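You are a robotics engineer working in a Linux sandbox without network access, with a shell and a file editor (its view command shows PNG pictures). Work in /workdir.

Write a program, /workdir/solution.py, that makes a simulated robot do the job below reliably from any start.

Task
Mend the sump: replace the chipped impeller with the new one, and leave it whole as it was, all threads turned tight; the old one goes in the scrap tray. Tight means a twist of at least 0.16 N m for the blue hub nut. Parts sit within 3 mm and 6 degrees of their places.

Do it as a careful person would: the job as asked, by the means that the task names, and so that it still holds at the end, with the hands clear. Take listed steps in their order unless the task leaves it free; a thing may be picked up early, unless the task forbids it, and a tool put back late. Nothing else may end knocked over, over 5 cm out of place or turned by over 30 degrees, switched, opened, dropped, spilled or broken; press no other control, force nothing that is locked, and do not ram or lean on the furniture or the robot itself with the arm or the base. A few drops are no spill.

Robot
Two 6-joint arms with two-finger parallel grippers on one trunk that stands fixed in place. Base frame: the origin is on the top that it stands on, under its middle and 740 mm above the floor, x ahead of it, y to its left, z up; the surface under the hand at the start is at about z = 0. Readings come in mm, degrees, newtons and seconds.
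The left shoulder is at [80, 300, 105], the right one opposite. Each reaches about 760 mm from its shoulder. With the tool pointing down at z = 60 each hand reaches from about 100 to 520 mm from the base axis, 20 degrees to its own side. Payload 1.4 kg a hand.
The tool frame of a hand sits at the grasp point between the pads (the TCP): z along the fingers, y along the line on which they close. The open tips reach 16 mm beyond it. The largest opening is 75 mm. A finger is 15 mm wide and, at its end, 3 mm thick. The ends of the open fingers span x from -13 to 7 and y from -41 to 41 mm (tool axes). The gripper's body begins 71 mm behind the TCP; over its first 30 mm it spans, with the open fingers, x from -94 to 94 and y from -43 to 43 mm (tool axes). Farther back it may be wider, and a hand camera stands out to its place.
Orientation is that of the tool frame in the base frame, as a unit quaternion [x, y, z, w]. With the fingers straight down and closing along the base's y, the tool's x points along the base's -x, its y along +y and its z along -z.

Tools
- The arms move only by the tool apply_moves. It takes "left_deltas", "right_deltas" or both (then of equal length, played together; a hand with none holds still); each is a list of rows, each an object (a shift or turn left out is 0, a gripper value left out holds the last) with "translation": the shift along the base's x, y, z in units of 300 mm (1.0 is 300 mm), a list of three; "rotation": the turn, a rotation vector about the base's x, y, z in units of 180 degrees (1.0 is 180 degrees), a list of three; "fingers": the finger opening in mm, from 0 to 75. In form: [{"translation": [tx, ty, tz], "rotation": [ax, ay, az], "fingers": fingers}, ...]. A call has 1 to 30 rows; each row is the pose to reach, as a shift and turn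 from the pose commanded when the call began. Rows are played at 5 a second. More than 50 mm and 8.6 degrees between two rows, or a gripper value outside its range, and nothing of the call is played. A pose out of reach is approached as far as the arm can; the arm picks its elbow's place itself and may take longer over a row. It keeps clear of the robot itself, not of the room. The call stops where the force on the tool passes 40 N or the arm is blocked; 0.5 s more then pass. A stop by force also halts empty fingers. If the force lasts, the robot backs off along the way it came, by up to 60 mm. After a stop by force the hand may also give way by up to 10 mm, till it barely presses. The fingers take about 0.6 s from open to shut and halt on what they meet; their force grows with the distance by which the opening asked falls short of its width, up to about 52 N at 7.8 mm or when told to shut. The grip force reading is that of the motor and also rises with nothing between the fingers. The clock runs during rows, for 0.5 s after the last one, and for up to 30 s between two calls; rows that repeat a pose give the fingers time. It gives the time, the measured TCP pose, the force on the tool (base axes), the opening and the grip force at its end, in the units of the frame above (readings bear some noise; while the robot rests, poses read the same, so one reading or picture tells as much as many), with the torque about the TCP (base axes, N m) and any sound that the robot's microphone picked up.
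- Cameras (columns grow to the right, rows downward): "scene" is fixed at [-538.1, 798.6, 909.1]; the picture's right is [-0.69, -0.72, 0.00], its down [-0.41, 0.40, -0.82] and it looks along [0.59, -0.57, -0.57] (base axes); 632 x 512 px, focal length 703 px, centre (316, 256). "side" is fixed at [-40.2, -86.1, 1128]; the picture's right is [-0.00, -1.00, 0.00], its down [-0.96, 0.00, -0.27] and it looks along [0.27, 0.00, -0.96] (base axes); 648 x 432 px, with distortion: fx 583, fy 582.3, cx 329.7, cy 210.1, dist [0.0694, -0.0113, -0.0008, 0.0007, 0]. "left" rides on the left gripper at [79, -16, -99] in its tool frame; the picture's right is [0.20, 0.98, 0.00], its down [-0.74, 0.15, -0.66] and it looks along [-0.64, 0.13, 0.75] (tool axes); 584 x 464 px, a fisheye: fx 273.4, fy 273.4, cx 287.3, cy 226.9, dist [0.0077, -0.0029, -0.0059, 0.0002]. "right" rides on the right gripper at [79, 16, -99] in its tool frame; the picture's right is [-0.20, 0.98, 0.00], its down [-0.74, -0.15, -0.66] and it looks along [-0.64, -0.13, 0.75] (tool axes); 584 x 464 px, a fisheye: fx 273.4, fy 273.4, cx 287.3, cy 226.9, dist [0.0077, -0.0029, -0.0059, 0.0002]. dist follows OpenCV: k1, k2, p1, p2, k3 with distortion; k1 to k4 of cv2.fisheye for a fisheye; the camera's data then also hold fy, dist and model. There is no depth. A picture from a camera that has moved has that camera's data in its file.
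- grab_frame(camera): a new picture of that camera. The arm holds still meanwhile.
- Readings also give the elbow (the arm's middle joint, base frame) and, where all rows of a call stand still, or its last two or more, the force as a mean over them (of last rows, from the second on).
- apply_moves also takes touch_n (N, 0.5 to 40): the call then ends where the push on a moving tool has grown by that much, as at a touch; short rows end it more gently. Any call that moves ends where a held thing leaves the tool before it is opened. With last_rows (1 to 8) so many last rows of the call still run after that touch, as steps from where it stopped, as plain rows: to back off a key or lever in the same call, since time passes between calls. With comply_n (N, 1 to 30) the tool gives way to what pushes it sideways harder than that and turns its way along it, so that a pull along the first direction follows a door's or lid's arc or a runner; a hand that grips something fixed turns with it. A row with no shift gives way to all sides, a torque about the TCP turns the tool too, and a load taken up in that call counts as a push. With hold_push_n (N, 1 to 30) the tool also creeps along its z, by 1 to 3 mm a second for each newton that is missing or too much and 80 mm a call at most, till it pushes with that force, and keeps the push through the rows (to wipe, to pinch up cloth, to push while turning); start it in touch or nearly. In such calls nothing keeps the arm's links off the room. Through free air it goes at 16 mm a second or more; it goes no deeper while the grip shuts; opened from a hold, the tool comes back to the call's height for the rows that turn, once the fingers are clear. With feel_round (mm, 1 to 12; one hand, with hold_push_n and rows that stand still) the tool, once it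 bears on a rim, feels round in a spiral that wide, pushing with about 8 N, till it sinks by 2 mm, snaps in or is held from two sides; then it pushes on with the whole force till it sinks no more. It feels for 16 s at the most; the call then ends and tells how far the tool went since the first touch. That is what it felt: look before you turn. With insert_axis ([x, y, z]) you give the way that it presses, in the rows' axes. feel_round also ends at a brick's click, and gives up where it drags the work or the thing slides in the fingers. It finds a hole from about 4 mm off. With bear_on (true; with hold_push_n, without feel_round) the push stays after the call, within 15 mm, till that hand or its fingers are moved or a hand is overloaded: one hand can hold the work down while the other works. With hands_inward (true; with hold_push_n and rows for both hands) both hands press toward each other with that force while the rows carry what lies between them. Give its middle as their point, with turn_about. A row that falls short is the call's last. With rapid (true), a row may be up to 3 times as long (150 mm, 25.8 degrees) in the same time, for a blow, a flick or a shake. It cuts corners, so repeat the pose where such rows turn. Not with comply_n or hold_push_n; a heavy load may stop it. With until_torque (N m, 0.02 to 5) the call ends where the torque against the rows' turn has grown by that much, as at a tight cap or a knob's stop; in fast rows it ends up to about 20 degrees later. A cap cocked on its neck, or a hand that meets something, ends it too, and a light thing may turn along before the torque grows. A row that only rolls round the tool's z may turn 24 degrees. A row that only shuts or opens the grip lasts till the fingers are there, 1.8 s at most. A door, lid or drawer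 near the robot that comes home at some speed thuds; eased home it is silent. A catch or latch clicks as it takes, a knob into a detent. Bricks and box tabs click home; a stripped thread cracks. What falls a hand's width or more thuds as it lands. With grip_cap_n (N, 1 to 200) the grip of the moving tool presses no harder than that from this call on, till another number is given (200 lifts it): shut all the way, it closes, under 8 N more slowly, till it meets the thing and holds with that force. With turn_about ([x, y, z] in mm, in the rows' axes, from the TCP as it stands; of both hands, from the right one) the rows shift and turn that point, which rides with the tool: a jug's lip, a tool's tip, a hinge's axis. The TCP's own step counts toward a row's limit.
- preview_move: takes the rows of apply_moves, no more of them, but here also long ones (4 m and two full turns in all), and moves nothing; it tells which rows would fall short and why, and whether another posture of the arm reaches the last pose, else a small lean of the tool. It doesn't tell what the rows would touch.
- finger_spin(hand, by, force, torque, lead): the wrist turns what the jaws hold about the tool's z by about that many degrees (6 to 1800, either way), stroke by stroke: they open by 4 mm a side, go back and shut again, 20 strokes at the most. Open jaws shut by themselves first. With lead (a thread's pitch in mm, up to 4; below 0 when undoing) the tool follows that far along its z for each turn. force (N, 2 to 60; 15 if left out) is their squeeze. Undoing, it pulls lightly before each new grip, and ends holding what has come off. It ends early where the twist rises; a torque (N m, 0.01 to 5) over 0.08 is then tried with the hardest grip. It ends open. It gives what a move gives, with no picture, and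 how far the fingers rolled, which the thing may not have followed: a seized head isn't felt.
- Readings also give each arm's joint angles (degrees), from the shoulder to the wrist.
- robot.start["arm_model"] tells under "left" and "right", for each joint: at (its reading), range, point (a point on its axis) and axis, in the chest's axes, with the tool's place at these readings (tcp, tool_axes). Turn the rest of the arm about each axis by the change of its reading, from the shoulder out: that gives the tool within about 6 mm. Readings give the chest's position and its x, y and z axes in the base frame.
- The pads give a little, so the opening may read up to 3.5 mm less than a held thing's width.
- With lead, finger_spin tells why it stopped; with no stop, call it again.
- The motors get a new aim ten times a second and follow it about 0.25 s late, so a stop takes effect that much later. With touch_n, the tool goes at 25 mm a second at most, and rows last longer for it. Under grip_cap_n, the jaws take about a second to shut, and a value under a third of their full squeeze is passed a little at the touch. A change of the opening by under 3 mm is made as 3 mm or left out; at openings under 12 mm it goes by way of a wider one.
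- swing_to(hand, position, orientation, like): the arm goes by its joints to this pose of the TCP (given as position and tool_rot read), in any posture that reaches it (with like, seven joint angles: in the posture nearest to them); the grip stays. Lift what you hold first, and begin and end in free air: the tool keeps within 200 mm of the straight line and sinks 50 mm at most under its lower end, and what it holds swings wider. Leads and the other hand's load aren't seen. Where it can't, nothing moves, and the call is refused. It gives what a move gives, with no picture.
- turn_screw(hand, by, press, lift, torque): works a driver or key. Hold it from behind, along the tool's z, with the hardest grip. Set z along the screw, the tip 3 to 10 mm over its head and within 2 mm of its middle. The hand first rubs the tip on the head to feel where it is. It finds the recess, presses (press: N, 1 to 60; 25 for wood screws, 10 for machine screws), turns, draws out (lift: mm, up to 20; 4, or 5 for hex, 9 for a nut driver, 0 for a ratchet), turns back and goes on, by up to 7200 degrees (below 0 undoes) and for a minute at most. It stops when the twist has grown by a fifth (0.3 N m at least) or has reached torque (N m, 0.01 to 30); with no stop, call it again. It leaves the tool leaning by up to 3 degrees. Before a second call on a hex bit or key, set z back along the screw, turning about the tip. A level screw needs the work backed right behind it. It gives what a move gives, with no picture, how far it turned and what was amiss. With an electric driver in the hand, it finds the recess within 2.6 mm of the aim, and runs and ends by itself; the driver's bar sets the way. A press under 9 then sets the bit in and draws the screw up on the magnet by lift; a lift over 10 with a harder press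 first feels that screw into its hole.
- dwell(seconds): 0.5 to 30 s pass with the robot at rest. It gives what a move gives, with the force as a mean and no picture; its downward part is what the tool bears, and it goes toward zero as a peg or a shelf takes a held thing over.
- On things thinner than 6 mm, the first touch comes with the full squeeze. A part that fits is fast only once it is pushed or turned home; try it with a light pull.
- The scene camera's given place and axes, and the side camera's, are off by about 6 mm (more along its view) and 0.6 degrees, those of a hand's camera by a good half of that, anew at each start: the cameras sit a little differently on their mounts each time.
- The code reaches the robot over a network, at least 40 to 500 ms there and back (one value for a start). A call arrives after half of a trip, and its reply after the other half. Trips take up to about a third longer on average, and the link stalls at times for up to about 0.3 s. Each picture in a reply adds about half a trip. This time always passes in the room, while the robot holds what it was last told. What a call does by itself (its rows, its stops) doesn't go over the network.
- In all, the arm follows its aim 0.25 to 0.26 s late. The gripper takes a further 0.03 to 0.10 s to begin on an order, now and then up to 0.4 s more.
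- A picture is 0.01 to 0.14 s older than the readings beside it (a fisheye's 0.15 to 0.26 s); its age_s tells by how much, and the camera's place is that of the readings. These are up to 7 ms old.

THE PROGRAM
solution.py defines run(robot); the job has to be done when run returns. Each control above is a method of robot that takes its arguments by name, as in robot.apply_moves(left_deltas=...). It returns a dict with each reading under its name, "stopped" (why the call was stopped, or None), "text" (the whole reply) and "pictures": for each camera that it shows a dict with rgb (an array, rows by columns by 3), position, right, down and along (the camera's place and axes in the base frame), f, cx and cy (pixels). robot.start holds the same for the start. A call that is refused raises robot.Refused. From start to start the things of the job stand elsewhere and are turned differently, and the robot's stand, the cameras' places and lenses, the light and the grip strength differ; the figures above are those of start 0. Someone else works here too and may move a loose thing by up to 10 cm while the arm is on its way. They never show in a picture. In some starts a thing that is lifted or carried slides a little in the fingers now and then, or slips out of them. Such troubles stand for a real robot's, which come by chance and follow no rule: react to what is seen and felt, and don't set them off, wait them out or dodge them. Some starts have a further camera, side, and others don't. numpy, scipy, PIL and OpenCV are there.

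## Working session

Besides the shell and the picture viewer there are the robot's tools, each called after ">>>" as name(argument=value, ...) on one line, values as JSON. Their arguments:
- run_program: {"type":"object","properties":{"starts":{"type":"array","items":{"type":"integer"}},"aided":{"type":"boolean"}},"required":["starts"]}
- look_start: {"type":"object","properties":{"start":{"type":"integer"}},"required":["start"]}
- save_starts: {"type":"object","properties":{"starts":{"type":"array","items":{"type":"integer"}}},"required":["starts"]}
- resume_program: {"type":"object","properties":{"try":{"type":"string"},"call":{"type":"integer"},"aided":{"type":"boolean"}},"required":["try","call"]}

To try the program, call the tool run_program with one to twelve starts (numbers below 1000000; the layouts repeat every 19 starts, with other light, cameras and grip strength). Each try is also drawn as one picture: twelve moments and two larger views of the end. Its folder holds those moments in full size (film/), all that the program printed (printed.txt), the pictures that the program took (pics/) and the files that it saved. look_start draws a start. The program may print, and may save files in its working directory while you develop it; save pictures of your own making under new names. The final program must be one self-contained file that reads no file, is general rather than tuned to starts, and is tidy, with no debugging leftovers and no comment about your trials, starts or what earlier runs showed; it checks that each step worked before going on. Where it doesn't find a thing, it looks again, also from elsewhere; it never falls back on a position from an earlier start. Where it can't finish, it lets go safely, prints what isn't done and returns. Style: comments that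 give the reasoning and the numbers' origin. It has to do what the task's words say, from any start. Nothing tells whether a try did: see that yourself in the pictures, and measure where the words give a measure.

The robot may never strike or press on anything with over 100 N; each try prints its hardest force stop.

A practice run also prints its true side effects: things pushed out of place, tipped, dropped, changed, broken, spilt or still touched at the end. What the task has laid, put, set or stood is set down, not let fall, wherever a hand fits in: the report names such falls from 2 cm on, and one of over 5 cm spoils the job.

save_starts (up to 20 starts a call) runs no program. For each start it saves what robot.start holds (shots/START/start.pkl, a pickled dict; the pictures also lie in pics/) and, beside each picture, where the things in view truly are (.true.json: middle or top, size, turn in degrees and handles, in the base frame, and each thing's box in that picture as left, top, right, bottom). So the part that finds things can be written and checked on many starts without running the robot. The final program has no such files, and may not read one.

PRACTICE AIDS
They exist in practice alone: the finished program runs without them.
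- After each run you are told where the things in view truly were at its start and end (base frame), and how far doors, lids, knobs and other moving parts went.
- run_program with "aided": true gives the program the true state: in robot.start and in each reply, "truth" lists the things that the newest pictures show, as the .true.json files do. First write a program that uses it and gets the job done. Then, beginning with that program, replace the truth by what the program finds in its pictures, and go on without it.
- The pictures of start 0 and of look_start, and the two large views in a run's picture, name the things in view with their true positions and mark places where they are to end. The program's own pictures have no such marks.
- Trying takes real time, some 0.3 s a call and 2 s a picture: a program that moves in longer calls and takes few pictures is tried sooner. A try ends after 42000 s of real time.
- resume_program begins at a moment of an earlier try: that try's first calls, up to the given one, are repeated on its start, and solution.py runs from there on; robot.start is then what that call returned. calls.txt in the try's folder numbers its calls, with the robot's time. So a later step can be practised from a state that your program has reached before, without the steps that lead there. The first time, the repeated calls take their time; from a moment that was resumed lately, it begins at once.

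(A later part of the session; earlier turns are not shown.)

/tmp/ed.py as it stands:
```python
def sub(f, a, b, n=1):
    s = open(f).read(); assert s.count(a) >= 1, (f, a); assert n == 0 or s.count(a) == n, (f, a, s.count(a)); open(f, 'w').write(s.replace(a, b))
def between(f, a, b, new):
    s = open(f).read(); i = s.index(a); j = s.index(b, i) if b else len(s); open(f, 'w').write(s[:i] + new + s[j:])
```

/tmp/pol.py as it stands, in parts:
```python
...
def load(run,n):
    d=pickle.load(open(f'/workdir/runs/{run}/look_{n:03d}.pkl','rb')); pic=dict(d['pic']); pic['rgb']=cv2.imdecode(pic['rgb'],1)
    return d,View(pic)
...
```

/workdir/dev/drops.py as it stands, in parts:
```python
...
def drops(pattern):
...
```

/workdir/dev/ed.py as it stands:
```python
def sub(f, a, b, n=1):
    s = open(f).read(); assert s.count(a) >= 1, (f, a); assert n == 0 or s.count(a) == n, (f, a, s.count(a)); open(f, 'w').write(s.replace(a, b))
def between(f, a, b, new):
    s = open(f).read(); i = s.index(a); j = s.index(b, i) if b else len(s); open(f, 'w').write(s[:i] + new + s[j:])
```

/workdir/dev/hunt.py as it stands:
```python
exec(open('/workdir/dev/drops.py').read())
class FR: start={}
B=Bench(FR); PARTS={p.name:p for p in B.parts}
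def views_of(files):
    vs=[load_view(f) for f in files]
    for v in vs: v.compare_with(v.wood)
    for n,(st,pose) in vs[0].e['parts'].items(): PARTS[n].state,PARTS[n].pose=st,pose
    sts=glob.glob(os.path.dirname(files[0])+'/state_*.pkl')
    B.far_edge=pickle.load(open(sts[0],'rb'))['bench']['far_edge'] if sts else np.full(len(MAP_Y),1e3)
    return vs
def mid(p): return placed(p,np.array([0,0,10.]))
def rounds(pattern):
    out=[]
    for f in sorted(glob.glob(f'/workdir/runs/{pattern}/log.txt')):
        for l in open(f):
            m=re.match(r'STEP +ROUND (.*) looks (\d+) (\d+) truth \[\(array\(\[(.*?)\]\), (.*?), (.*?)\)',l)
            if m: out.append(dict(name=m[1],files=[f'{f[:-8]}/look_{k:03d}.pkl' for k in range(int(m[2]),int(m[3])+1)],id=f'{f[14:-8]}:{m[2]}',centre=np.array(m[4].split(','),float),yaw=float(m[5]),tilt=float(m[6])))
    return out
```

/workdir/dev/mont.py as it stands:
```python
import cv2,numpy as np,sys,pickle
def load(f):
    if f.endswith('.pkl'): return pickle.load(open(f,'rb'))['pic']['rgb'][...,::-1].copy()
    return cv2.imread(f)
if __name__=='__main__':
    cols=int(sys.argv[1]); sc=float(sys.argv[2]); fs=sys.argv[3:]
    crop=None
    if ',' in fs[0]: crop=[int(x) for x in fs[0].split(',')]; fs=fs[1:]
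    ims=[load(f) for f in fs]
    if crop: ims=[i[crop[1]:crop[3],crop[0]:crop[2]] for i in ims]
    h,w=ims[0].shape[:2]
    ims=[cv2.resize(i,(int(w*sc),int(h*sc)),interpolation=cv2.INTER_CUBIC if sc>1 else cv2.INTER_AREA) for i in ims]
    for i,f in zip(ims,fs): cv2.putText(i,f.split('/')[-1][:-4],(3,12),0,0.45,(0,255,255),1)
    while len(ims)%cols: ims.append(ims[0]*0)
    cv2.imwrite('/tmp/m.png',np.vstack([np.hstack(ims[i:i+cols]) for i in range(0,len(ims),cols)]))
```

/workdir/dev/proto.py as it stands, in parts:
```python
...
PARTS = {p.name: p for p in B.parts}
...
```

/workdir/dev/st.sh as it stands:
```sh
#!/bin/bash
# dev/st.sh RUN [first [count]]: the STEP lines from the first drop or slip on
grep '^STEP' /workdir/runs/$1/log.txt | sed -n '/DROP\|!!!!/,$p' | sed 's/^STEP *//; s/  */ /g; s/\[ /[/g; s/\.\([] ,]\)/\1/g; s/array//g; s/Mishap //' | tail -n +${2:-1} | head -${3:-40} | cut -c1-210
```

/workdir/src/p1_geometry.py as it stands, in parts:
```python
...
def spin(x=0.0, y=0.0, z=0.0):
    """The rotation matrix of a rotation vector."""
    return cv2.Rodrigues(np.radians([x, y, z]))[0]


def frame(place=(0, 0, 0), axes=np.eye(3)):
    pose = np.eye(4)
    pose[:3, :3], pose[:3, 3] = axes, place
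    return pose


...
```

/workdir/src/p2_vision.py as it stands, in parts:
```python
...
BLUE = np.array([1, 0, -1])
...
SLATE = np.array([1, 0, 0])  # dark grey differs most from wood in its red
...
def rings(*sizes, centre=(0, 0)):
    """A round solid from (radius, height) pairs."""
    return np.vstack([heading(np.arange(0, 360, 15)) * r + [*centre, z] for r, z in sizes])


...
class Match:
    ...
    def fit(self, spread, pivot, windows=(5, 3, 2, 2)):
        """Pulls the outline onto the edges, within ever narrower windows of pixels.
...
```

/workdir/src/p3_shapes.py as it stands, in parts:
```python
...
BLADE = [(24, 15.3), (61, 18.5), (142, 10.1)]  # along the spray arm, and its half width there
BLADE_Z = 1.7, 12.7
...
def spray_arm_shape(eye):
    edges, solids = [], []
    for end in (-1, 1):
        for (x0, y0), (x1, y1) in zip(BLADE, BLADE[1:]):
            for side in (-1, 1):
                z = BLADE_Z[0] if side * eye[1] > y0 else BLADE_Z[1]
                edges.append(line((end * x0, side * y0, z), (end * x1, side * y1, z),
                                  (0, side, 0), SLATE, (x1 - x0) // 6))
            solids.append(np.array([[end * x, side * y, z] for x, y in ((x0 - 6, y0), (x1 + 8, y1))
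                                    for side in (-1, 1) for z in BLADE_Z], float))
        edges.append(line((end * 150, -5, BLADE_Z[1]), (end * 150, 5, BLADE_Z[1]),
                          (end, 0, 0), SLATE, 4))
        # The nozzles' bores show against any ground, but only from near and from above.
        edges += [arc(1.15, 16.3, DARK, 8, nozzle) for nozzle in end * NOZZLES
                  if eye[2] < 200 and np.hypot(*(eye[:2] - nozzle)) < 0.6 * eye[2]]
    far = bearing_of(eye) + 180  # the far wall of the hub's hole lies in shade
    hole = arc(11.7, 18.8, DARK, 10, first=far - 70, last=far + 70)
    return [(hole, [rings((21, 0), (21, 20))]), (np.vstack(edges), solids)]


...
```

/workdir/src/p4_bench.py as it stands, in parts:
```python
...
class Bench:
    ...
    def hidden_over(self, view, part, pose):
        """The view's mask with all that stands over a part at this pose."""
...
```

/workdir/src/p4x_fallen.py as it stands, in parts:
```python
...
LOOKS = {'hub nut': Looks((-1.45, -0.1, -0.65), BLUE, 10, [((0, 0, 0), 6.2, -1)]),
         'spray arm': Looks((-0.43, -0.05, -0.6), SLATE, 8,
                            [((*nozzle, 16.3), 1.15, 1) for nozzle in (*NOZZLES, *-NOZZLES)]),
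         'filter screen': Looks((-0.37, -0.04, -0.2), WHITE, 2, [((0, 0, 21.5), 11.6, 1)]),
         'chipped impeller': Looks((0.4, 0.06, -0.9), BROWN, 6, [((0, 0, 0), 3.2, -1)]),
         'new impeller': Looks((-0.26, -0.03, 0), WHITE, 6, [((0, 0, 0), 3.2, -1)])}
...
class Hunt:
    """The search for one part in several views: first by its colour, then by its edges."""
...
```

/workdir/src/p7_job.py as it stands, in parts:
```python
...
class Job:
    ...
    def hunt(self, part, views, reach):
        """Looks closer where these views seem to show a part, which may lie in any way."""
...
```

View /tmp/m.png

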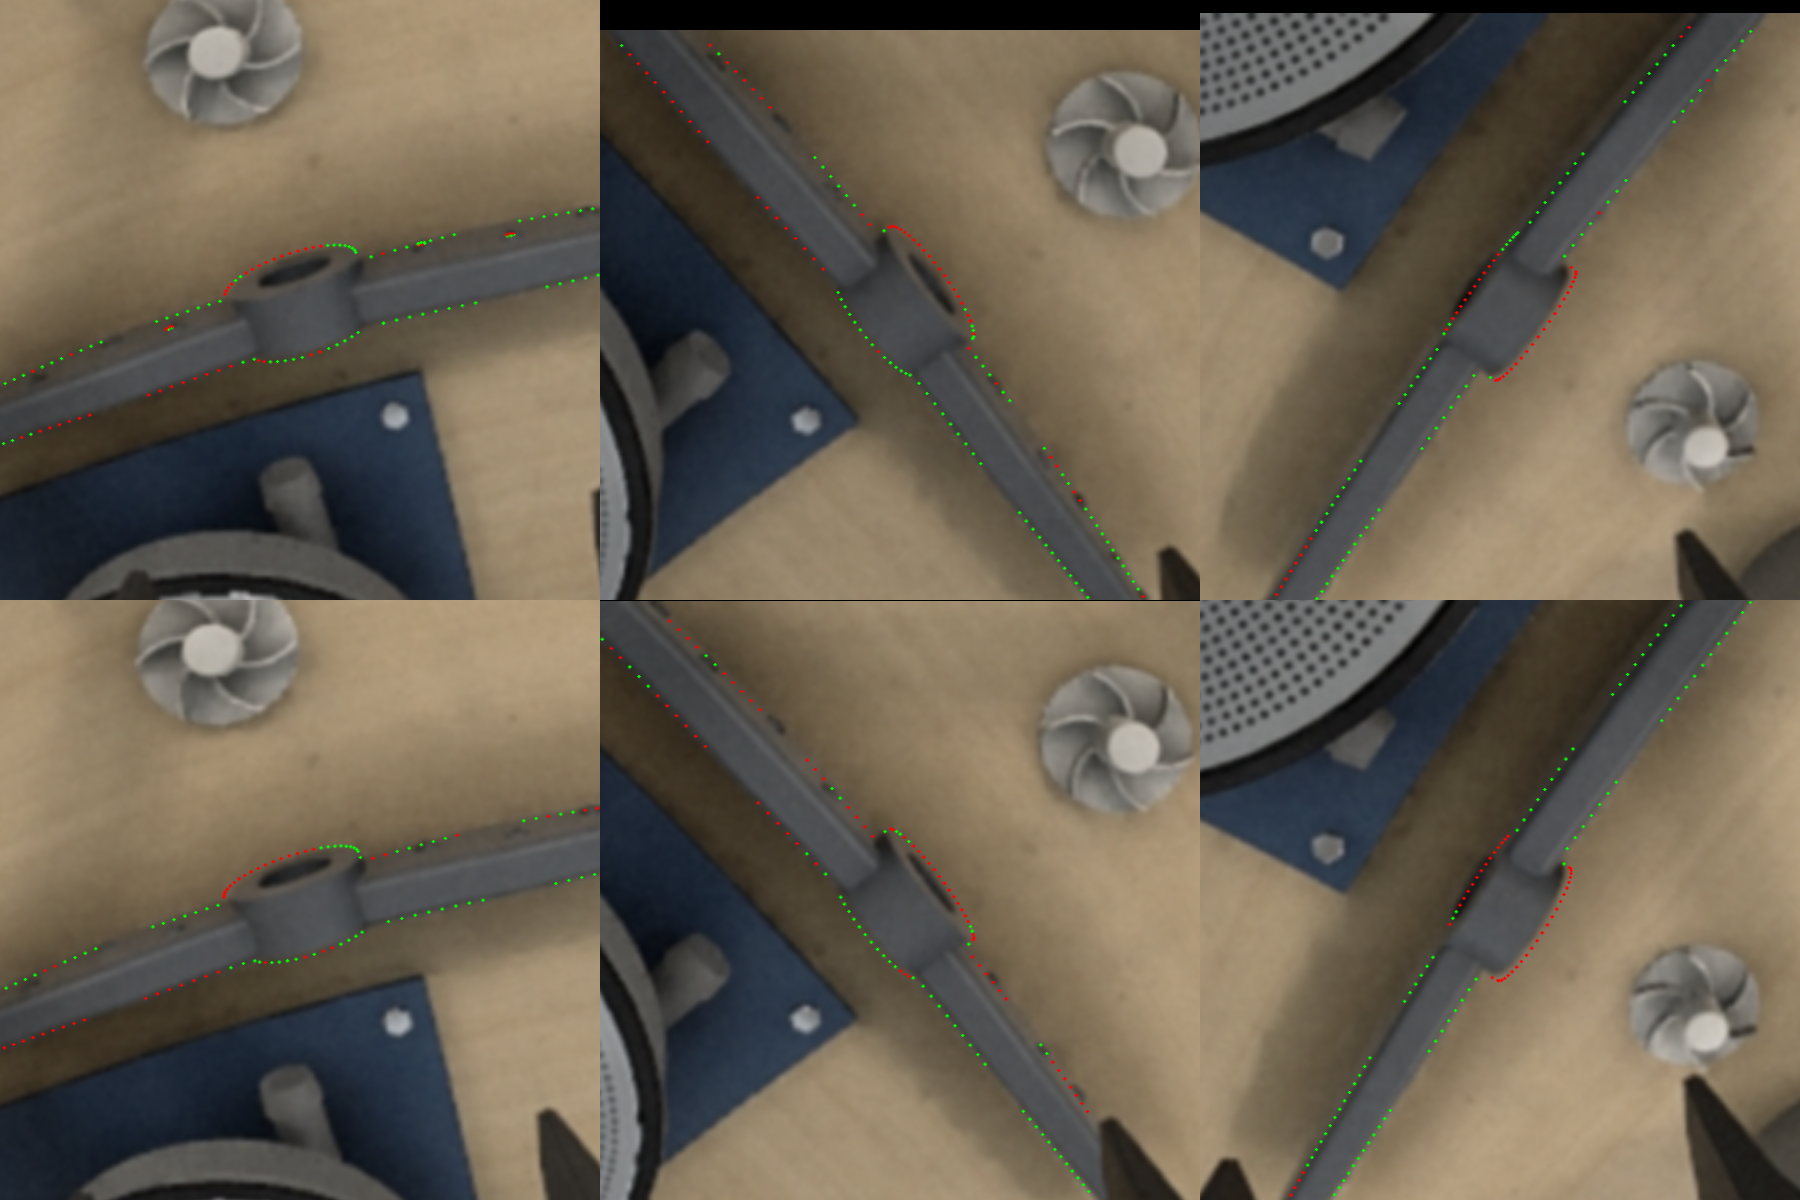

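```bash
cd /workdir; cat > /tmp/b.py <<'E'
exec(open('/workdir/dev/hunt.py').read())
from multiprocessing import Pool
ds=[d for d in rounds('039_*')+drops('038_*') if 'arm' in d['name'] and d['centre'] is not None]
p=PARTS['spray arm']
cases=[]
for d in ds:
    vs=views_of(d['files']); H=Hunt(B,p,vs); best=None
    masks=[B.hidden_over(v,p,frame(d['centre'])) for v in vs]
    t=d['tilt']
    for ax in ([t,0],[-t,0],[0,t],[0,-t]):
        pose=frame(d['centre'],spin(z=d['yaw'])@spin(*ax))@frame((0,0,-10))
        l=H.fit(pose,masks)
        if best is None or l.merit>best.merit: best=l
    cases.append((d,vs,masks,best.pose))
def setup(lo,hi,ch,wide,hub,hr,tone):
    sol=[rings((hr,0),(hr,hub))]
    for end in (-1,1):
        for (x0,y0),(x1,y1) in zip(BLADE,BLADE[1:]):
            sol.append(np.array([[end*x,s*(y+wide-c),z] for x,y in ((x0-6,y0),(x1+8,y1)) for s in (-1,1) for z,c in ((lo,ch),(lo+ch,0),(hi-ch,0),(hi,ch))],float))
    p.hulls=[ConvexHull(s) for s in sol]; LOOKS[p.name]=LOOKS[p.name]._replace(tone=np.array(tone))
def ev(a):
    setup(*a); r=[Hunt(B,p,vs).fit(pose,masks) for d,vs,masks,pose in cases]
    return f"{a} {np.mean([l.share for l in r]):.3f} "+' '.join(f'{l.share:.2f}' for l in r)
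print([d['tilt'] for d in ds])
T=(1.6,0,-1)
for r in Pool(2).imap(ev,[(1.7,12.7,0,0,20,21,(1,0,0)),(1.7,12.7,0,0,20,21,T),(1.7,12.7,0,0,20,21,(1.3,0,-.5)),(0,14,0,0,20,21,T),(0,14,2,0,20,21,T),(0,14,2,0,19,21,T),(0,14,3,0,19,21,T),(0,13,2,0,19,21,T),(0,14,2,-.7,19,20.5,T),(0,14,2,.7,19,21,T),(1,13,1,0,18,21,T),(1,13,0,-.5,19,21,T)]): print(r)
E
python3 /tmp/b.py
```

```text
[0.0, 0.0, 180.0, 180.0, 90.0, 90.0, 0.0, 0.0, 177, 9, 90, 0, 42]
(1.7, 12.7, 0, 0, 20, 21, (1, 0, 0)) 0.746 0.77 0.77 0.73 0.85 0.64 0.65 0.92 0.93 0.80 0.67 0.62 0.80 0.54
(1.7, 12.7, 0, 0, 20, 21, (1.6, 0, -1)) 0.773 0.78 0.79 0.84 0.92 0.73 0.68 0.93 0.93 0.82 0.68 0.58 0.81 0.55
(1.7, 12.7, 0, 0, 20, 21, (1.3, 0, -0.5)) 0.771 0.78 0.78 0.80 0.87 0.70 0.68 0.93 0.94 0.81 0.68 0.60 0.80 0.66
(0, 14, 0, 0, 20, 21, (1.6, 0, -1)) 0.737 0.68 0.69 0.83 0.88 0.79 0.77 0.83 0.85 0.72 0.64 0.54 0.66 0.70
(0, 14, 2, 0, 20, 21, (1.6, 0, -1)) 0.799 0.76 0.78 0.84 0.91 0.86 0.76 0.94 0.93 0.81 0.68 0.57 0.80 0.73
(0, 14, 2, 0, 19, 21, (1.6, 0, -1)) 0.803 0.75 0.77 0.85 0.90 0.87 0.83 0.94 0.93 0.81 0.68 0.58 0.80 0.72
(0, 14, 3, 0, 19, 21, (1.6, 0, -1)) 0.792 0.74 0.75 0.85 0.90 0.86 0.84 0.94 0.93 0.75 0.67 0.55 0.78 0.74
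(0, 13, 2, 0, 19, 21, (1.6, 0, -1)) 0.799 0.77 0.77 0.86 0.92 0.83 0.81 0.93 0.93 0.82 0.68 0.56 0.80 0.71
(0, 14, 2, -0.7, 19, 20.5, (1.6, 0, -1)) 0.762 0.62 0.64 0.79 0.85 0.87 0.82 0.93 0.92 0.78 0.64 0.58 0.76 0.72
(0, 14, 2, 0.7, 19, 21, (1.6, 0, -1)) 0.747 0.67 0.67 0.75 0.75 0.87 0.84 0.89 0.79 0.80 0.65 0.57 0.75 0.70
(1, 13, 1, 0, 18, 21, (1.6, 0, -1)) 0.790 0.74 0.76 0.85 0.89 0.83 0.81 0.93 0.92 0.80 0.68 0.57 0.80 0.69
(1, 13, 0, -0.5, 19, 21, (1.6, 0, -1)) 0.800 0.74 0.77 0.83 0.91 0.84 0.83 0.94 0.94 0.81 0.68 0.58 0.80 0.72
```

```bash
cd /workdir; cat > /tmp/e.py <<'E'
exec(open('/workdir/dev/ed.py').read())
f='/workdir/src/p3_shapes.py'
sub(f,"""            solids.append(np.array([[end * x, side * y, z] for x, y in ((x0 - 6, y0), (x1 + 8, y1))
                                    for side in (-1, 1) for z in BLADE_Z], float))
""","""            solids.append(np.array([[end * x, side * (y - chamfer), z]
                                    for x, y in ((x0 - 6, y0), (x1 + 8, y1)) for side in (-1, 1)
                                    for chamfer, z in ((2, 0), (0, 2), (0, 11.5), (2, 13.5))]))
""")
sub(f,"rings((21, 0), (21, 20))","rings((21, 0), (21, 19))")
f='/workdir/src/p4x_fallen.py'
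sub(f,"(-0.43, -0.05, -0.6), SLATE, 8,","(-0.43, -0.05, -0.6), BLUE + 0.6 * SLATE, 8,")
E
python3 /tmp/e.py
for s in 2 4 6; do echo "== $s"; dev/st.sh 039_start$s 1 200 | grep -v 'ROUND\|guesses\|confirm\| c[0-9]* \(search\|retrieve\|take_off\|put_on\|scrap\|slip_on\|snap_on\)' | cut -c1-130; done
```

```text
== 2
DROP spray arm from [-1 2 138]
339 !!!! dev dropped the spray arm
pinch left w 41.3 phi 0
update (np.True_, '[-0 -1 103] sl 1', [(([0, -1, 104]), -90.0, 0)])
400 c176 empty left
drop_off [135 150 10] sl 0
DROP new impeller from [16 12 140]
534 !!!! dev dropped the new impeller
pinch left w 14.8 phi 12
update (np.True_, '[33 -15 66] sl 9', [(([31, -13, 56]), -113.0, 179)])
624 !!!! the fingers missed the new impeller
pinch left w 14.8 phi 6
update (np.True_, '[32 -15 66] sl 10', [(([31, -13, 56]), -113.0, 179)])
651 !!!! the fingers missed the new impeller
pinch left w 14.8 phi 6
update (np.True_, '[32 -15 67] sl 9', [(([31, -13, 56]), -113.0, 178)])
680 !!!! the fingers missed the new impeller
pinch left w 14.8 phi 6
update (np.True_, '[30 -13 57] sl 179', [(([31, -13, 56]), -113.0, 178)])
pinch left w 46.5 phi 150
update (np.False_, '[33 -16 58] sl 169', [(([31, -13, 56]), -113.0, 178)])
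704 !!!! the new impeller is not where it was
pinch left w 46.5 phi 6
update (np.True_, '[32 -14 66] sl 7', [(([31, -13, 56]), -113.0, 178)])
795 c343 empty left
drop_off [163 77 22] sl 15
812 !!!! the new impeller had to be set down aslant
pinch left w 46.5 phi 6
update (np.True_, '[171 69 20] sl 9', [(([169, 71, 11]), -126.0, 180)])
899 c383 empty left
907 !!!! the new impeller sticks
907 c392 empty left
914 !!!! the new impeller sticks
914 c401 empty left
drop_off [164 76 17] sl 5
935 !!!! the new impeller had to be set down aslant
pinch left w 46.5 phi 132
update (np.True_, '[166 74 11] sl 180', [(([165, 74, 11]), -149.0, 180)])
1019 c443 empty left
drop_off [-80 -164 24] sl 95
1039 !!!! something is in the way of the new impeller
1039 c453 empty left
drop_off [199 84 24] sl 95
1064 !!!! the new impeller had to be set down aslant
pinch left w 14.8 phi 18
update (np.True_, '[217 108 20] sl 9', [(([212, 110, 11]), 124.0, 180)])
1154 !!!! the fingers missed the new impeller
pinch left w 14.8 phi 12
update (np.True_, '[218 106 22] sl 11', [(([214, 107, 11]), 123.0, 180)])
1181 !!!! the fingers missed the new impeller
pinch left w 14.8 phi 12
update (np.True_, '[215 106 12] sl 179', [(([214, 107, 11]), 123.0, 180)])
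pinch left w 46.5 phi 138
update (np.True_, '[216 108 23] sl 11', [(([214, 107, 11]), 123.0, 180)])
pinch left w 14.8 phi 12
update (np.True_, '[218 108 20] sl 9', [(([214, 107, 11]), 123.0, 180)])
1243 !!!! the fingers missed the new impeller
pinch left w 14.8 phi 12
update (np.True_, '[219 102 21] sl 9', [(([215, 103, 11]), 122.0, 180)])
1276 !!!! the fingers missed the new impeller
pinch left w 14.8 phi 12
update (np.True_, '[218 101 23] sl 11', [(([215, 103, 11]), 122.0, 180)])
1303 !!!! the fingers missed the new impeller
pinch left w 14.8 phi 18
update (np.True_, '[220 100 19] sl 8', [(([215, 102, 11]), 122.0, 180)])
1330 !!!! the fingers missed the new impeller
pinch left w 14.8 phi 12
update (np.True_, '[219 100 19] sl 9', [(([215, 102, 11]), 122.0, 180)])
1364 !!!! the fingers missed the new impeller
pinch left w 14.8 phi 12
update (np.True_, '[218 90 20] sl 8', [(([214, 92, 11]), 124.0, 180)])
1391 !!!! the fingers missed the new impeller
1391 c598 stand_down
== 4
DROP spray arm from [-55 32 141]
458 !!!! dev dropped the spray arm
pinch left w 41.3 phi 150
update (np.True_, '[-140 49 9] sl 179', [(([-140, 51, 10]), -88.0, 180)])
534 c196 empty left
drop_off [-141 120 27] sl 120
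545 !!!! the spray arm slipped out of the left hand
pinch right w 19.3 phi 90
update (np.True_, '[-141 68 25] sl 91', [(([-142, 70, 21]), -89.0, 90)])
628 c225 empty right
drop_off [-88 214 19] sl 30
637 !!!! the spray arm slipped out of the right hand
pinch None
pinch None
754 !!!! GiveUp neither hand can get at the spray arm
754 c273 stand_down
== 6
DROP hub nut from [47 150 124]
373 !!!! dev dropped the hub nut
pinch None
pinch left w 33 phi 168
update (np.True_, '[-7 118 9] sl 174', [(([-8, 117, 10]), -132.0, 180)])
489 c194 empty left
drop_off [-164 -204 19] sl 115
514 !!!! the hub nut had to be set down aslant
pinch left w 33 phi 132
update (np.True_, '[-160 -229 18] sl 178', [(([-156, -220, 10]), 32.0, 180)])
pinch left w 33 phi 138
update (np.True_, '[-160 -224 21] sl 175', [(([-156, -220, 10]), 32.0, 180)])
607 c238 empty left
drop_off [-189 -198 18] sl 85
625 !!!! something is in the way of the hub nut
625 c248 empty left
drop_off [28 245 18] sl 85
650 !!!! the hub nut had to be set down aslant
pinch left w 33 phi 138
update (np.True_, '[31 232 10] sl 150', [(([32, 228, 14]), -129.0, 150)])
713 c283 empty left
drop_off [27 245 20] sl 90
726 !!!! something is in the way of the hub nut
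726 c292 empty left
drop_off [27 245 20] sl 90
737 !!!! something is in the way of the hub nut
737 c301 empty left
drop_off [27 245 20] sl 90
754 !!!! the hub nut had to be set down aslant
870 !!!! Refused row 1 steps farther than a row can; nothing moved
886 !!!! the chipped impeller is not where it was
987 !!!! GiveUp the chipped impeller is nowhere to be seen
987 c408 stand_down
```

```bash
cd /workdir; cat dev/l.py; python3 dev/l.py 039_start4 520 548 'fits|refused' | cut -c1-190; python3 dev/l.py 039_start4 620 640 'fits|refused'| cut -c1-190
```

```text
import sys,re
# compact log: dev/l.py run from_t to_t [regex-to-drop]
f=sys.argv[1]; a=float(sys.argv[2]); b=float(sys.argv[3]); drop=sys.argv[4] if len(sys.argv)>4 else '^$'
t=0
for l in open(f'/workdir/runs/{f}/log.txt'):
    m=re.match(r'(\d+) ',l)
    if m: t=int(m.group(1))
    l=re.sub(r"'stops so far[^']*',? ?|'head pan[^']*',? ?",'',l)
    if re.search(r'!! \S+ \[\]',l): continue
    if a<=t<=b and not re.search(drop,l):
        l=re.sub(r'<(run|take_off|put_on|g|advance)\b','',l.rstrip()); l=re.sub(r'\[ +','[',l); l=re.sub(r' +',' ',l); l=re.sub(r'\.0\b','',l); l=re.sub(r' T \[\S+ \S+ (\S+?) ?\]',r' Tz \1',l)
        print(l[:230])
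524 l travel<retrieve [-138.2 88.9 74.7] yaw -88 tilt 30.8 F [1.9 -1.4 1.5] Tz 0.01 w 55.2
 LOOK 25 l True shape:0.78/159 d[-1.8 -1.2 4.4 -0.6 0.1 0.1] S [331.3 -92.6 1.1]
STEP update (np.True_, '[-140. 49. 9.] sl 179', [(array([-140., 51., 10.]), -88, 180)])
529 l slide<retrieve [-138.7 67.8 43.3] yaw -88 tilt 31 F [2. -4.1 1.6] Tz 0.01 w 55.2
530 l settle<retrieve [-139.3 68.5 41. ] yaw -88 tilt 30.6 F [-2.3 4.3 -0.6] Tz 0. w 55.2
532 l slide<retrieve [-140.3 54.8 19.5] yaw -88 tilt 30.7 F [0.5 0. 1.5] Tz -0.06 w 55.2
534 l set_fingers<take<retrieve [-139.8 53.7 19. ] yaw -88 tilt 31 F [0.1 1.5 0.7] Tz 0. w 41.4
STEP 534 c196 empty left
535 l slide<lift<empty [-140.3 57.8 41.6] yaw -88 tilt 29.8 F [-0.3 1.1 -2.1] Tz 0.04 w 41.4 part [-140.8 53.2 41.5] sl 178.2 ([193, -37, 34], -88, 176)
536 l settle<lift<empty [-138.8 55.4 48.3] yaw -88 tilt 30.3 F [-2. 2.3 -2.6] Tz -0.02 w 41.4 part [-139.4 50.8 48.2] sl 178.5 ([194, -39, 40], -88, 176)
538 l settle<lift<empty [-139.4 53.8 51.5] yaw -88 tilt 30.9 F [-1. 3.6 -2.6] Tz 0.01 w 41.4 part [-140. 49.2 51.5] sl 178.7 ([195, -41, 44], -88, 177)
 LOOK 26 l True shape:0.73/114 d[-0.1 0.2 1.3 -0.1 0.1 0.2] S [333. -94. 1.] inhand [-4. -0.7 2.4]
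STEP drop_off [-141. 120. 27.] sl 120
 !! 543.1 ['stopped in row 6 (left hand): the held thing left the tool']
545 l set_fingers<let_go<check_hold [-142.3 90.4 82.8] yaw -89 tilt 40.5 F [-0.5 0.3 -0.2] Tz -0.01 w 55
545 l travel<set_down<park [-142.3 90.4 82.8] yaw -89 tilt 40.5 F [-0.5 0.3 -0.2] Tz -0.01 w 55
STEP 545 !!!! Mishap the spray arm slipped out of the left hand
STEP 545 c202 search spray arm
547 l slide<withdraw<search [-142.4 91.3 160. ] yaw -90 tilt 40 F [0.6 4. -3.9] Tz -0.05 w 55
624 r slide<retrieve [-133.4 64.9 72.5] yaw 91 tilt 7.8 F [1.4 1.5 1.4] Tz 0.02 w 34.9
625 r slide<retrieve [-137.1 68.8 50.3] yaw 92 tilt 8.2 F [0.1 -1.9 2.4] Tz 0.04 w 34.9
626 r settle<retrieve [-138. 66.8 47.6] yaw 92 tilt 8.2 F [-0.2 -0.4 1. ] Tz 0.09 w 34.9
628 r set_fingers<take<retrieve [-139.5 66.7 46.8] yaw 91 tilt 8.6 F [0.1 1.1 0.5] Tz 0.04 w 19.7
STEP 628 c225 empty right
629 r slide<lift<empty [-140.2 64.6 66.4] yaw 91 tilt 8.9 F [2.7 2.5 -1.6] Tz 0.01 w 19.7 part [-132.6 65.7 44.8] sl 90.8 ([191, -21, 41], -89, 81)
630 r settle<lift<empty [-140.5 66.5 71.7] yaw 91 tilt 8.7 F [0.1 -1.1 -1.2] Tz 0.01 w 19.7 part [-132.8 67.8 50.1] sl 91.1 ([192, -19, 47], -89, 82)
 LOOK 34 r True shape:0.97/117 d[-2.5 -0.1 1.3 0.2 -0. -0.1] S [325.9 -89.7 5.2] inhand [-0.3 -10.8 20.2]
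STEP drop_off [-88. 214. 19.] sl 30
 !! 635.8 ['stopped in row 4 (right hand): the held thing left the tool']
637 r set_fingers<let_go<check_hold [-134. 83.5 89.1] yaw 76 tilt 15.8 F [0.2 1.1 1. ] Tz -0.02 w 33
637 r travel<set_down<park [-134. 83.5 89.1] yaw 76 tilt 15.8 F [0.2 1.1 1. ] Tz -0.02 w 33
STEP 637 !!!! Mishap the spray arm slipped out of the right hand
STEP 637 c230 search spray arm
639 r slide<withdraw<search [-133.2 83.6 162. ] yaw 77 tilt 16 F [-1.1 -1.1 -1.7] Tz 0. w 33
```

```bash
cd /workdir/runs/039_start4; ls | grep -v 'look_\|state_'; grep -n ' 54[0-9]\.\| 63[5-7]\.' calls.txt | cut -c1-250 | head -20; cat printed.txt | tail; cd ..; grep -h -B3 -A2 'left the tool' 03[3-7]_*/log.txt | cut -c1-170 | head -40
```

```text
calls.txt
film
film.png
log.txt
moves.pkl
pics
printed.txt
solution.py
start.pkl
250:250 540.1 s preview_move
251:251 543.1 s apply_moves
252:252 544.8 s apply_moves
253:253 546.9 s apply_moves
295:295 635.8 s apply_moves
296:296 637.3 s apply_moves
Trying again: dev dropped the spray arm.
Trying again: the spray arm slipped out of the left hand.
Trying again: the spray arm slipped out of the right hand.
Giving up: neither hand can get at the spray arm.
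Not in its place, or not fast: chipped impeller, new impeller, filter screen, spray arm, hub nut
630 r slide<reach_for<fetch [  12.2 -436.2   24.2] yaw -45 tilt 0.1 F [ 1.2 -0.4  0.7] T [ 0.01  0.07 -0.05] w 50.8 
632 r settle<reach_for<fetch [  13.  -436.4   23. ] yaw -45 tilt 0.2 F [-2.2  3.5 -0.3] T [ 0.02  0.03 -0.04] w 50.8 
633 r set_fingers<take<pick_up [  12.9 -436.8   22.5] yaw -45 tilt 0.2 F [ 0.9 -0.1  0.8] T [-0.05  0.05  0.03] w 36.5 
   !! 635.7 ['stopped in row 3 (right hand): the held thing left the tool']
637 r set_fingers<check_hold<play [  12.4 -437.4   48.5] yaw -45 tilt 0.6 F [-1.   0.  -0.8] T [0.02 0.03 0.03] w 50.6 
637 r slide<lift<pick_up [  12.4 -437.4   48.5] yaw -45 tilt 0.6 F [-1.   0.  -0.8] T [0.02 0.03 0.03] w 50.6 
--
734 r settle<lift<pick_up [ 93.1 148.3  53.1] yaw 0 tilt 0.1 F [1.7 1.8 0.6] T [-0.04  0.02 -0.03] w 41.2 part [ 93.1 148.4  31.7] sl 0.1
734 r settle<lift<pick_up [ 91.4 147.7  50. ] yaw 0 tilt 0.4 F [-6.5 -7.7 -2.5] T [0.04 0.01 0.04] w 41.2 part [ 91.3 147.6  28.5] sl 0.4
  LOOK 44 r True spray_arm_shape:0.96/76 d[-2.3  0.1 -3.9 -0.4 -6.1 -0.8] shape:0.92/102 d[-0.8  0.2  0.4 -0.  -0.  -0.1] S [237.4 -89.4   3.3] inhand [ 0.2  0.1 20.5]
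   !! 739.9 ['stopped in row 5 (right hand): the held thing left the tool']
742 r set_fingers<check_hold<play [ 81.  126.2 136.3] yaw 13 tilt 8.0 F [0.5 1.6 1.5] T [-0.02  0.01  0.  ] w 55.4 
742 r travel<fit<put_on [ 81.  126.2 136.3] yaw 13 tilt 8.0 F [0.5 1.6 1.5] T [-0.02  0.01  0.  ] w 55.4 
--
539 r press<pull_off<pick_up [  0.2 -46.3  74.2] yaw 15 tilt 0.6 F [  1.7   2.6 -13.2] T [-0.01 -0.18  0.  ] w 14.4 part [  0.7 -45.9  49.2] sl 0.6
   !! 540.5 ['heard: pop']
540 r press<pull_off<pick_up [ -2.3 -35.2 108.8] yaw 15 tilt 6.8 F [-1.  -0.7 -1.3] T [-0.02 -0.07  0.03] w 16.3 part [ -1.3 -32.2  84.1] sl 6.8
   !! 541.9 ['stopped in row 1 (right hand): the held thing left the tool']
544 r set_fingers<check_hold<play [ -2.6 -32.3 109.2] yaw 15 tilt 7.5 F [ 0.9 -0.2  0. ] T [ 0.02  0.03 -0.01] w 28.9 
544 r relax<pull_off<pick_up [ -2.6 -32.3 109.2] yaw 15 tilt 7.5 F [ 0.9 -0.2  0. ] T [ 0.02  0.03 -0.01] w 28.9 
--
784 l slide<lift<pick_up [ 88.7 225.2  44.5] yaw -30 tilt 8.1 F [-0.2  0.1 -3. ] T [-0.07  0.    0.  ] w 36.2 part [ 89.7 224.7  23. ] sl 0.9
785 l settle<lift<pick_up [ 90.  224.8  49.5] yaw -30 tilt 8.5 F [ 0.   0.3 -2.4] T [-0.06 -0.03  0.08] w 36.2 part [ 91.1 224.2  27.9] sl 0.4
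786 l settle<lift<pick_up [ 90.7 224.4  53.2] yaw -30 tilt 9.2 F [ 1.3 -0.8 -1.1] T [-0.02  0.03  0.04] w 28.6 part [ 92.  223.7  31.6] sl 0.3
   !! 786.9 ['stopped in row 1 (left hand): the held thing left the tool']
789 l set_fingers<check_hold<play [ 91.1 224.4  54.5] yaw -30 tilt 9.3 F [-1.1 -0.5  0.1] T [-0.04 -0.01 -0.03] w 51.4 
789 l settle<lift<pick_up [ 91.1 224.4  54.5] yaw -30 tilt 9.3 F [-1.1 -0.5  0.1] T [-0.04 -0.01 -0.03] w 51.4 
```

```bash
cd /workdir; dev/st.sh 039_start4 1 200 | tail -14; dev/st.sh 039_start7 1 200 | tail -9;  dev/st.sh 039_start5 1 200 | tail -9; python3 dev/l.py 039_start3 660 700 'fits|refused|settle'| cut -c1-190; python3 dev/mont.py 2 0.8 runs/039_start4/film/$(ls runs/039_start4/film | tail -1) runs/039_start5/film/$(ls runs/039_start5/film | tail -1); ls runs/039_start4/film
```

```text
drop_off [-88 214 19] sl 30
637 !!!! the spray arm slipped out of the right hand
637 c230 search spray arm
ROUND spray arm looks 35 37 truth []
guesses ['286 0.81 [-191 73 9] sl 179', '269 0.80 [-192 75 10] sl 162', '69 0.40 [-187 55 12] sl 170']
ROUND spray arm looks 38 40 truth []
confirm (np.True_, '[-190 74 10] sl 179')
685 c243 retrieve spray arm
pinch None
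696 c246 take_off filter screen
747 c270 retrieve spray arm
pinch None
754 !!!! GiveUp neither hand can get at the spray arm
754 c273 stand_down
ROUND spray arm looks 26 28 truth [(([191, 98, 10]), -45.0, 0)]
confirm (np.True_, '[192 98 7] sl 0')
476 c182 retrieve spray arm
pinch None
484 c185 take_off filter screen
523 c208 retrieve spray arm
pinch None
528 !!!! GiveUp neither hand can get at the spray arm
528 c211 stand_down
DROP hub nut from [104 99 120]
394 !!!! dev dropped the hub nut
394 c149 search hub nut
ROUND hub nut looks 14 16 truth []
guesses []
guesses []
460 !!!! GiveUp the hub nut is nowhere to be seen
460 c176 stand_down
660 l slide<lower<slip_on [0.6 -46.5 72.6] yaw 15 tilt 1.5 F [4.3 -4.2 6. ] Tz 0.04 w 14.8 part [0.3 -46.4 48.6] sl 0.1 ([333, 14, 60], -105, 2)
STEP -> True
661 l relax<snap_on [1. -46.3 74.2] yaw 15 tilt 1.5 F [4.8 -4. 0.9] Tz -0.03 w 14.8 part [0.6 -46.2 50.2] sl 0.2 ([334, 14, 60], -105, 2)
662 l press<snap_on [0.9 -46. 72.5] yaw 15 tilt 1.5 F [2.6 -2.7 7. ] Tz 0.03 w 14.8 part [0.5 -45.7 48.5] sl 0.2 ([333, 14, 60], -105, 2)
663 l press<snap_on [0.6 -46.2 71.3] yaw 15 tilt 1.5 F [0.7 -0.4 8.7] Tz 0.01 w 14.8 part [0.2 -45.8 47.3] sl 0.4 ([333, 14, 59], -104, 2)
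664 l press<snap_on [1.1 -45.7 71.3] yaw 15 tilt 1.5 F [-2.5 1.5 9.7] Tz -0.01 w 14.8 part [0.7 -45.4 47.3] sl 0.4 ([333, 14, 59], -104, 2)
665 l press<snap_on [1. -46.3 70.5] yaw 15 tilt 1.4 F [-0.8 0.1 12.6] Tz -0.03 w 14.8 part [0.7 -45.9 46.5] sl 0.5 ([333, 14, 59], -104, 1)
666 l press<snap_on [1.1 -46.3 70.1] yaw 15 tilt 1.3 F [-0.9 0.8 16.9] Tz -0.02 w 14.8 part [0.8 -46. 46.1] sl 0.4 ([333, 14, 59], -104, 1)
 !! 667.1 ['heard: snap']
667 l press<snap_on [0.7 -46. 69. ] yaw 15 tilt 1.4 F [-3.5 3. 16.5] Tz 0.04 w 14.8 part [0.4 -45.6 45. ] sl 0.5 ([333, 14, 58], -104, 0)
668 l snap_on<fit [-0.5 -46.4 71.8] yaw 15 tilt 1.6 F [-0.9 -0.1 -0.3] Tz 0.04 w 14.8 part [-1. -46.2 47.8] sl 0.1 ([333, 14, 58], -104, 0)
669 l relax<comes_up<snap_on [-0.7 -47.2 71.8] yaw 15 tilt 1.5 F [3.1 -3.5 1.9] Tz -0.02 w 14.8 part [-1.1 -47. 47.8] sl 0 ([333, 14, 58], -104, 0)
670 l comes_up<snap_on [-0.9 -45.7 72. ] yaw 15 tilt 2.2 F [-6.3 3.9 -6.8] Tz 0.01 w 14.8 part [-1.5 -45.3 48.1] sl 0.9 ([333, 14, 58], -104, 0)
671 l comes_up<snap_on [-0.4 -47.4 72.4] yaw 14 tilt 1.5 F [4.8 -4.1 3.2] Tz -0.02 w 14.8 part [-0.8 -47.2 48.4] sl 0 ([333, 14, 58], -104, 0)
STEP -> True
671 l relax<fit [-0.8 -47.2 71.8] yaw 15 tilt 1.7 F [-1.7 1.3 -0.6] Tz -0.05 w 14.8 part [-1.2 -46.9 47.8] sl 0.2 ([333, 14, 58], -104, 0)
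673 l set_fingers<let_go<fit [-0.6 -46.9 73.5] yaw 14 tilt 1.6 F [-1.5 0.6 -0.3] Tz -0.02 w 28.9
675 l slide<withdraw [-0.4 -46.7 160.1] yaw 14 tilt 8.4 F [-3.5 2.5 -3.6] Tz 0.01 w 28.9
 LOOK 43 l True shape:0.93/223 d[-0.2 -0.4 0.2 -0.3 0.2 0.2] S [335.2 59.4 2.5]
 INSPECT new impeller [0.9 0.3 -0.7 -0.2 -0.3 -105.2] shape:0.92/61 d[2.1 1.2 -5.4 -0.3 -0. -0. ]
STEP 676 c328 put_on filter screen
681 l travel<make_way<plan [-61.3 295.9 183.2] yaw 15 tilt 5.8 F [1.6 0.1 1.8] Tz 0. w 28.9
682 l set_fingers<plan<reach_for [-63. 296.1 182.2] yaw 15 tilt 5.7 F [1.7 -0.4 1.2] Tz 0.01 w 51.1
684 r set_fingers<plan<reach_for [-57.4 -420.6 184.7] yaw -15 tilt 4 F [0.3 0.7 -0.7] Tz -0.01 w 50.7
 PLAN filter screen left from [182. 331. -2.] to [0. 0. 72.] yaws 15 -45 tilt 6 cpu 0.8 5
688 l travel<reach_for<fetch [180.5 329.2 89.7] yaw 15 tilt 8.4 F [-12. -2.5 -3.4] Tz -0.03 w 51.1
 LOOK 44 l False shape:0.00/0 d[0. 0. 0. 0. 0. 0.] S [335.1 59.3 1.7]
 FIND filter screen True [183. 329.8 -1.5] yaw 60.2 screen_shape:1.00/101 d[-1.6 -1.2 0.1 1. 0.6 -0. ]
691 l slide<reach_for<fetch [183. 330.5 50.4] yaw 15 tilt 6.7 F [5.5 1.4 2.1] Tz 0.02 w 51.1
694 l slide<reach_for<fetch [183.4 328.8 19.5] yaw 15 tilt 5.8 F [-2.4 0.1 0.9] Tz -0.01 w 51.1
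00_0s.png
01_23s.png
02_55s.png
03_82s.png
04_127s.png
05_159s.png
06_241s.png
07_302s.png
08_419s.png
09_524s.png
10_685s.png
11_754s.png
```

View /tmp/m.png

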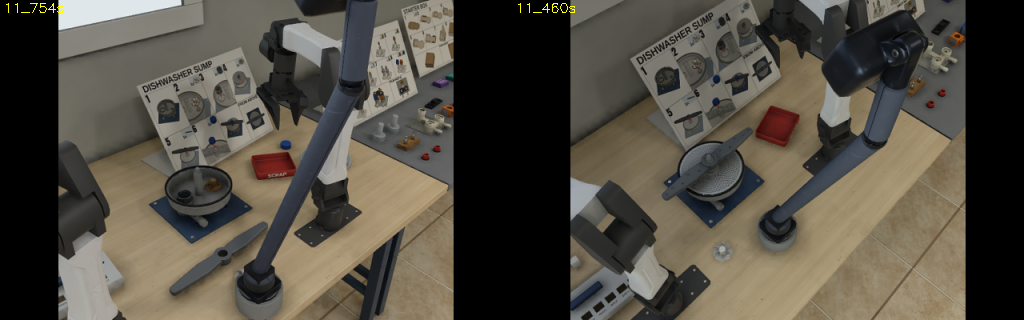

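```bash
cd /workdir; python3 dev/l.py 039_start3 694 730 'fits|refused|settle'| cut -c1-190 | head -16; python3 - <<'E'
import pickle,glob
for k in (44,45,46):
    e=pickle.load(open(f'/workdir/runs/039_start3/look_{k:03d}.pkl','rb'))
    print(k,[(t['centre'],t['tilt']) for t in e['truth'] if 'screen' in t['name']])
E
```

```text
694 l slide<reach_for<fetch [183.4 328.8 19.5] yaw 15 tilt 5.8 F [-2.4 0.1 0.9] Tz -0.01 w 51.1
701 l set_fingers<take<pick_up [182.6 329.8 21.6] yaw 15 tilt 6.1 F [1. 0.6 0.2] Tz -0.04 w 0
702 l set_fingers<take<pick_up [182. 328.7 19.9] yaw 15 tilt 5.9 F [-1.9 -0.8 -1.1] Tz 0.02 w 51.5
STEP 702 !!!! Mishap the fingers missed the filter screen
STEP 702 c345 put_on filter screen
706 l travel<make_way<plan [-63.1 294.9 182.3] yaw 15 tilt 5.8 F [1.4 0.1 1.7] Tz 0.05 w 51.5
707 l set_fingers<plan<reach_for [-63.7 294.8 181.4] yaw 15 tilt 5.7 F [0.9 -0.2 1.5] Tz -0.01 w 51.5
708 r set_fingers<plan<reach_for [-57.4 -420.6 184.7] yaw -15 tilt 4 F [0.4 0.5 -0.4] Tz 0.04 w 50.7
 PLAN filter screen left from [183. 330. -1.] to [0. 0. 72.] yaws 15 -45 tilt 6 cpu 0.8 5
712 l travel<reach_for<fetch [183. 330.7 87.9] yaw 15 tilt 8 F [-9.8 -2.3 -3.3] Tz -0.02 w 51.5
 LOOK 45 l False shape:0.00/0 d[0. 0. 0. 0. 0. 0.] S [335.1 59.3 1.7]
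 FIND filter screen True [213.9 387.6 -1. ] yaw 60.2 screen_shape:0.19/18 d[3.3 0.8 -4.1 -0.1 1.1 0. ] screen_shape:0.98/86 d[0.9 0.6 -1. 0.5 0.1 0. ]
717 l travel<make_way<plan [-61.1 299.1 183.3] yaw 15 tilt 6 F [1.3 0.9 1.4] Tz 0.04 w 51.5
718 l set_fingers<plan<reach_for [-61.7 298.9 182.5] yaw 15 tilt 5.8 F [1.5 0.1 1.1] Tz 0.02 w 51.5
719 r set_fingers<plan<reach_for [-57.4 -420.6 184.7] yaw -15 tilt 4 F [-0.2 -0.4 -0.5] Tz -0.01 w 50.7
 PLAN filter screen left from [214. 388. -1.] to [0. 0. 72.] yaws 15 -45 tilt 15 cpu 1.6 5
44 [([516.0, 389.0, 11.0], 0)]
45 [([547.0, 446.0, 11.0], 0)]
46 [([547.0, 446.0, 11.0], 0)]
```

```bash
cd /workdir; for a in "039_start6 618 625" "039_start6 643 649" "039_start6 720 726" "039_start6 746 752" "039_start2 1032 1039" "039_start2 1056 1062" "039_start1 584 590"; do echo "== $a"; python3 dev/l.py $a 'fits|refused|STEP|LOOK|settle|relax' | sed 's/<[a-z_<]*//; s/Tz [^ ]* //' | cut -c1-170; done
```

```text
== 039_start6 618 625
619 l travel [-182.6 -194.5 71.4] yaw 17 tilt 46.3 F [1.6 -3.1 -0.3] w 32.8 part [-180.7 -193.8 62.8] sl 85.5 ([95, -136, 55], 109, 93)
622 l slide [-181.2 -194.3 44.1] yaw 17 tilt 46.2 F [1.5 -3.2 1.1] w 32.8 part [-179.3 -193.7 35.5] sl 85.6 ([97, -135, 28], 110, 93)
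625 l slide [-183.2 -197.2 38.2] yaw 17 tilt 47.3 F [4.7 -4.3 8.1] w 32.8 part [-181.5 -196.6 29.6] sl 84.5 ([97, -137, 23], 110, 92)
== 039_start6 643 649
644 l slide [29.6 253.4 32. ] yaw 77 tilt 46.9 F [1.2 1.7 7.3] w 32.8 part [29.9 255.3 23.4] sl 84.9 ([309, 303, 24], 169, 92)
647 l set_fingers [30.5 252.9 33.4] yaw 77 tilt 46.8 F [1.7 0.5 0.9] w 46.8
648 l slide [34.9 277.1 54.7] yaw 77 tilt 46.7 F [-4.4 -3.7 0.6] w 46.8
== 039_start6 720 726
720 l travel [29. 253.7 78. ] yaw 72 tilt 47.7 F [-2.6 -1.5 0.5] w 32.8 part [30.2 255.8 70.1] sl 92 ([313, 307, 73], 167, 92)
723 l slide [29.6 253.8 46.7] yaw 72 tilt 49.2 F [-0.1 0.7 0.7] w 32.8 part [30.2 255.8 38.8] sl 90.4 ([310, 307, 41], 165, 91)
726 l slide [30.1 253.5 37.2] yaw 72 tilt 49.6 F [2. 2.6 10.2] w 32.8 part [30.7 255.5 29.2] sl 90.1 ([311, 307, 32], 164, 91)
== 039_start6 746 752
746 l slide [29.7 254.4 47.1] yaw 72 tilt 49.6 F [-1.2 -0.2 1.9] w 32.8 part [30.4 256.4 39.2] sl 90.1 ([311, 308, 42], 164, 91)
749 l slide [28.8 253.1 36.6] yaw 72 tilt 49.6 F [-1.7 -1. 9.1] w 32.8 part [29.4 255. 28.6] sl 90 ([309, 306, 32], 164, 91)
751 l set_fingers [29.2 253. 38.1] yaw 72 tilt 49.6 F [-1. -0.8 1.7] w 46.8
752 l slide [35.2 276.9 56.1] yaw 72 tilt 47.8 F [-4.8 -4.2 0.8] w 46.8
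== 039_start2 1032 1039
1034 l travel [-95.6 -163.6 76.5] yaw -176 tilt 49.1 F [-0.6 -3.5 0.4] w 45.6 part [-89.9 -163.5 70.1] sl 95.4 ([207, -102, 65], 94, 95)
1037 l slide [-95.5 -165.2 48.9] yaw -176 tilt 49.2 F [-1.2 -1.7 0.7] w 45.6 part [-89.8 -165.3 42.5] sl 95.4 ([205, -102, 40], 94, 95)
1039 l slide [-95.2 -165.4 43. ] yaw -176 tilt 50.5 F [-2.9 -3.4 7.1] w 45.6 part [-89.3 -165.5 36.8] sl 94 ([204, -102, 34], 94, 94)
== 039_start2 1056 1062
1057 l slide [191.3 68.7 49.1] yaw -116 tilt 49.7 F [-0.6 0. 1.1] w 45.4 part [194.3 73.7 42.8] sl 94.9 ([480, 144, 42], 154, 96)
1059 l slide [191.8 69.1 37.3] yaw -116 tilt 49.7 F [-4.3 2.9 3.8] w 45.4 part [194.8 74.1 31. ] sl 94.9 ([481, 145, 31], 154, 96)
1062 l set_fingers [192.9 68.9 39.8] yaw -116 tilt 49.5 F [-1.5 -0.7 1.4] w 60.5
== 039_start1 584 590
590 r slide [164.3 -38.6 60.5] yaw 131 tilt 21.1 F [-3.7 -2.2 17.6] w 15 part [166.9 -40.3 37.2] sl 3.1 ([398, -80, 47], -101, 12)
```

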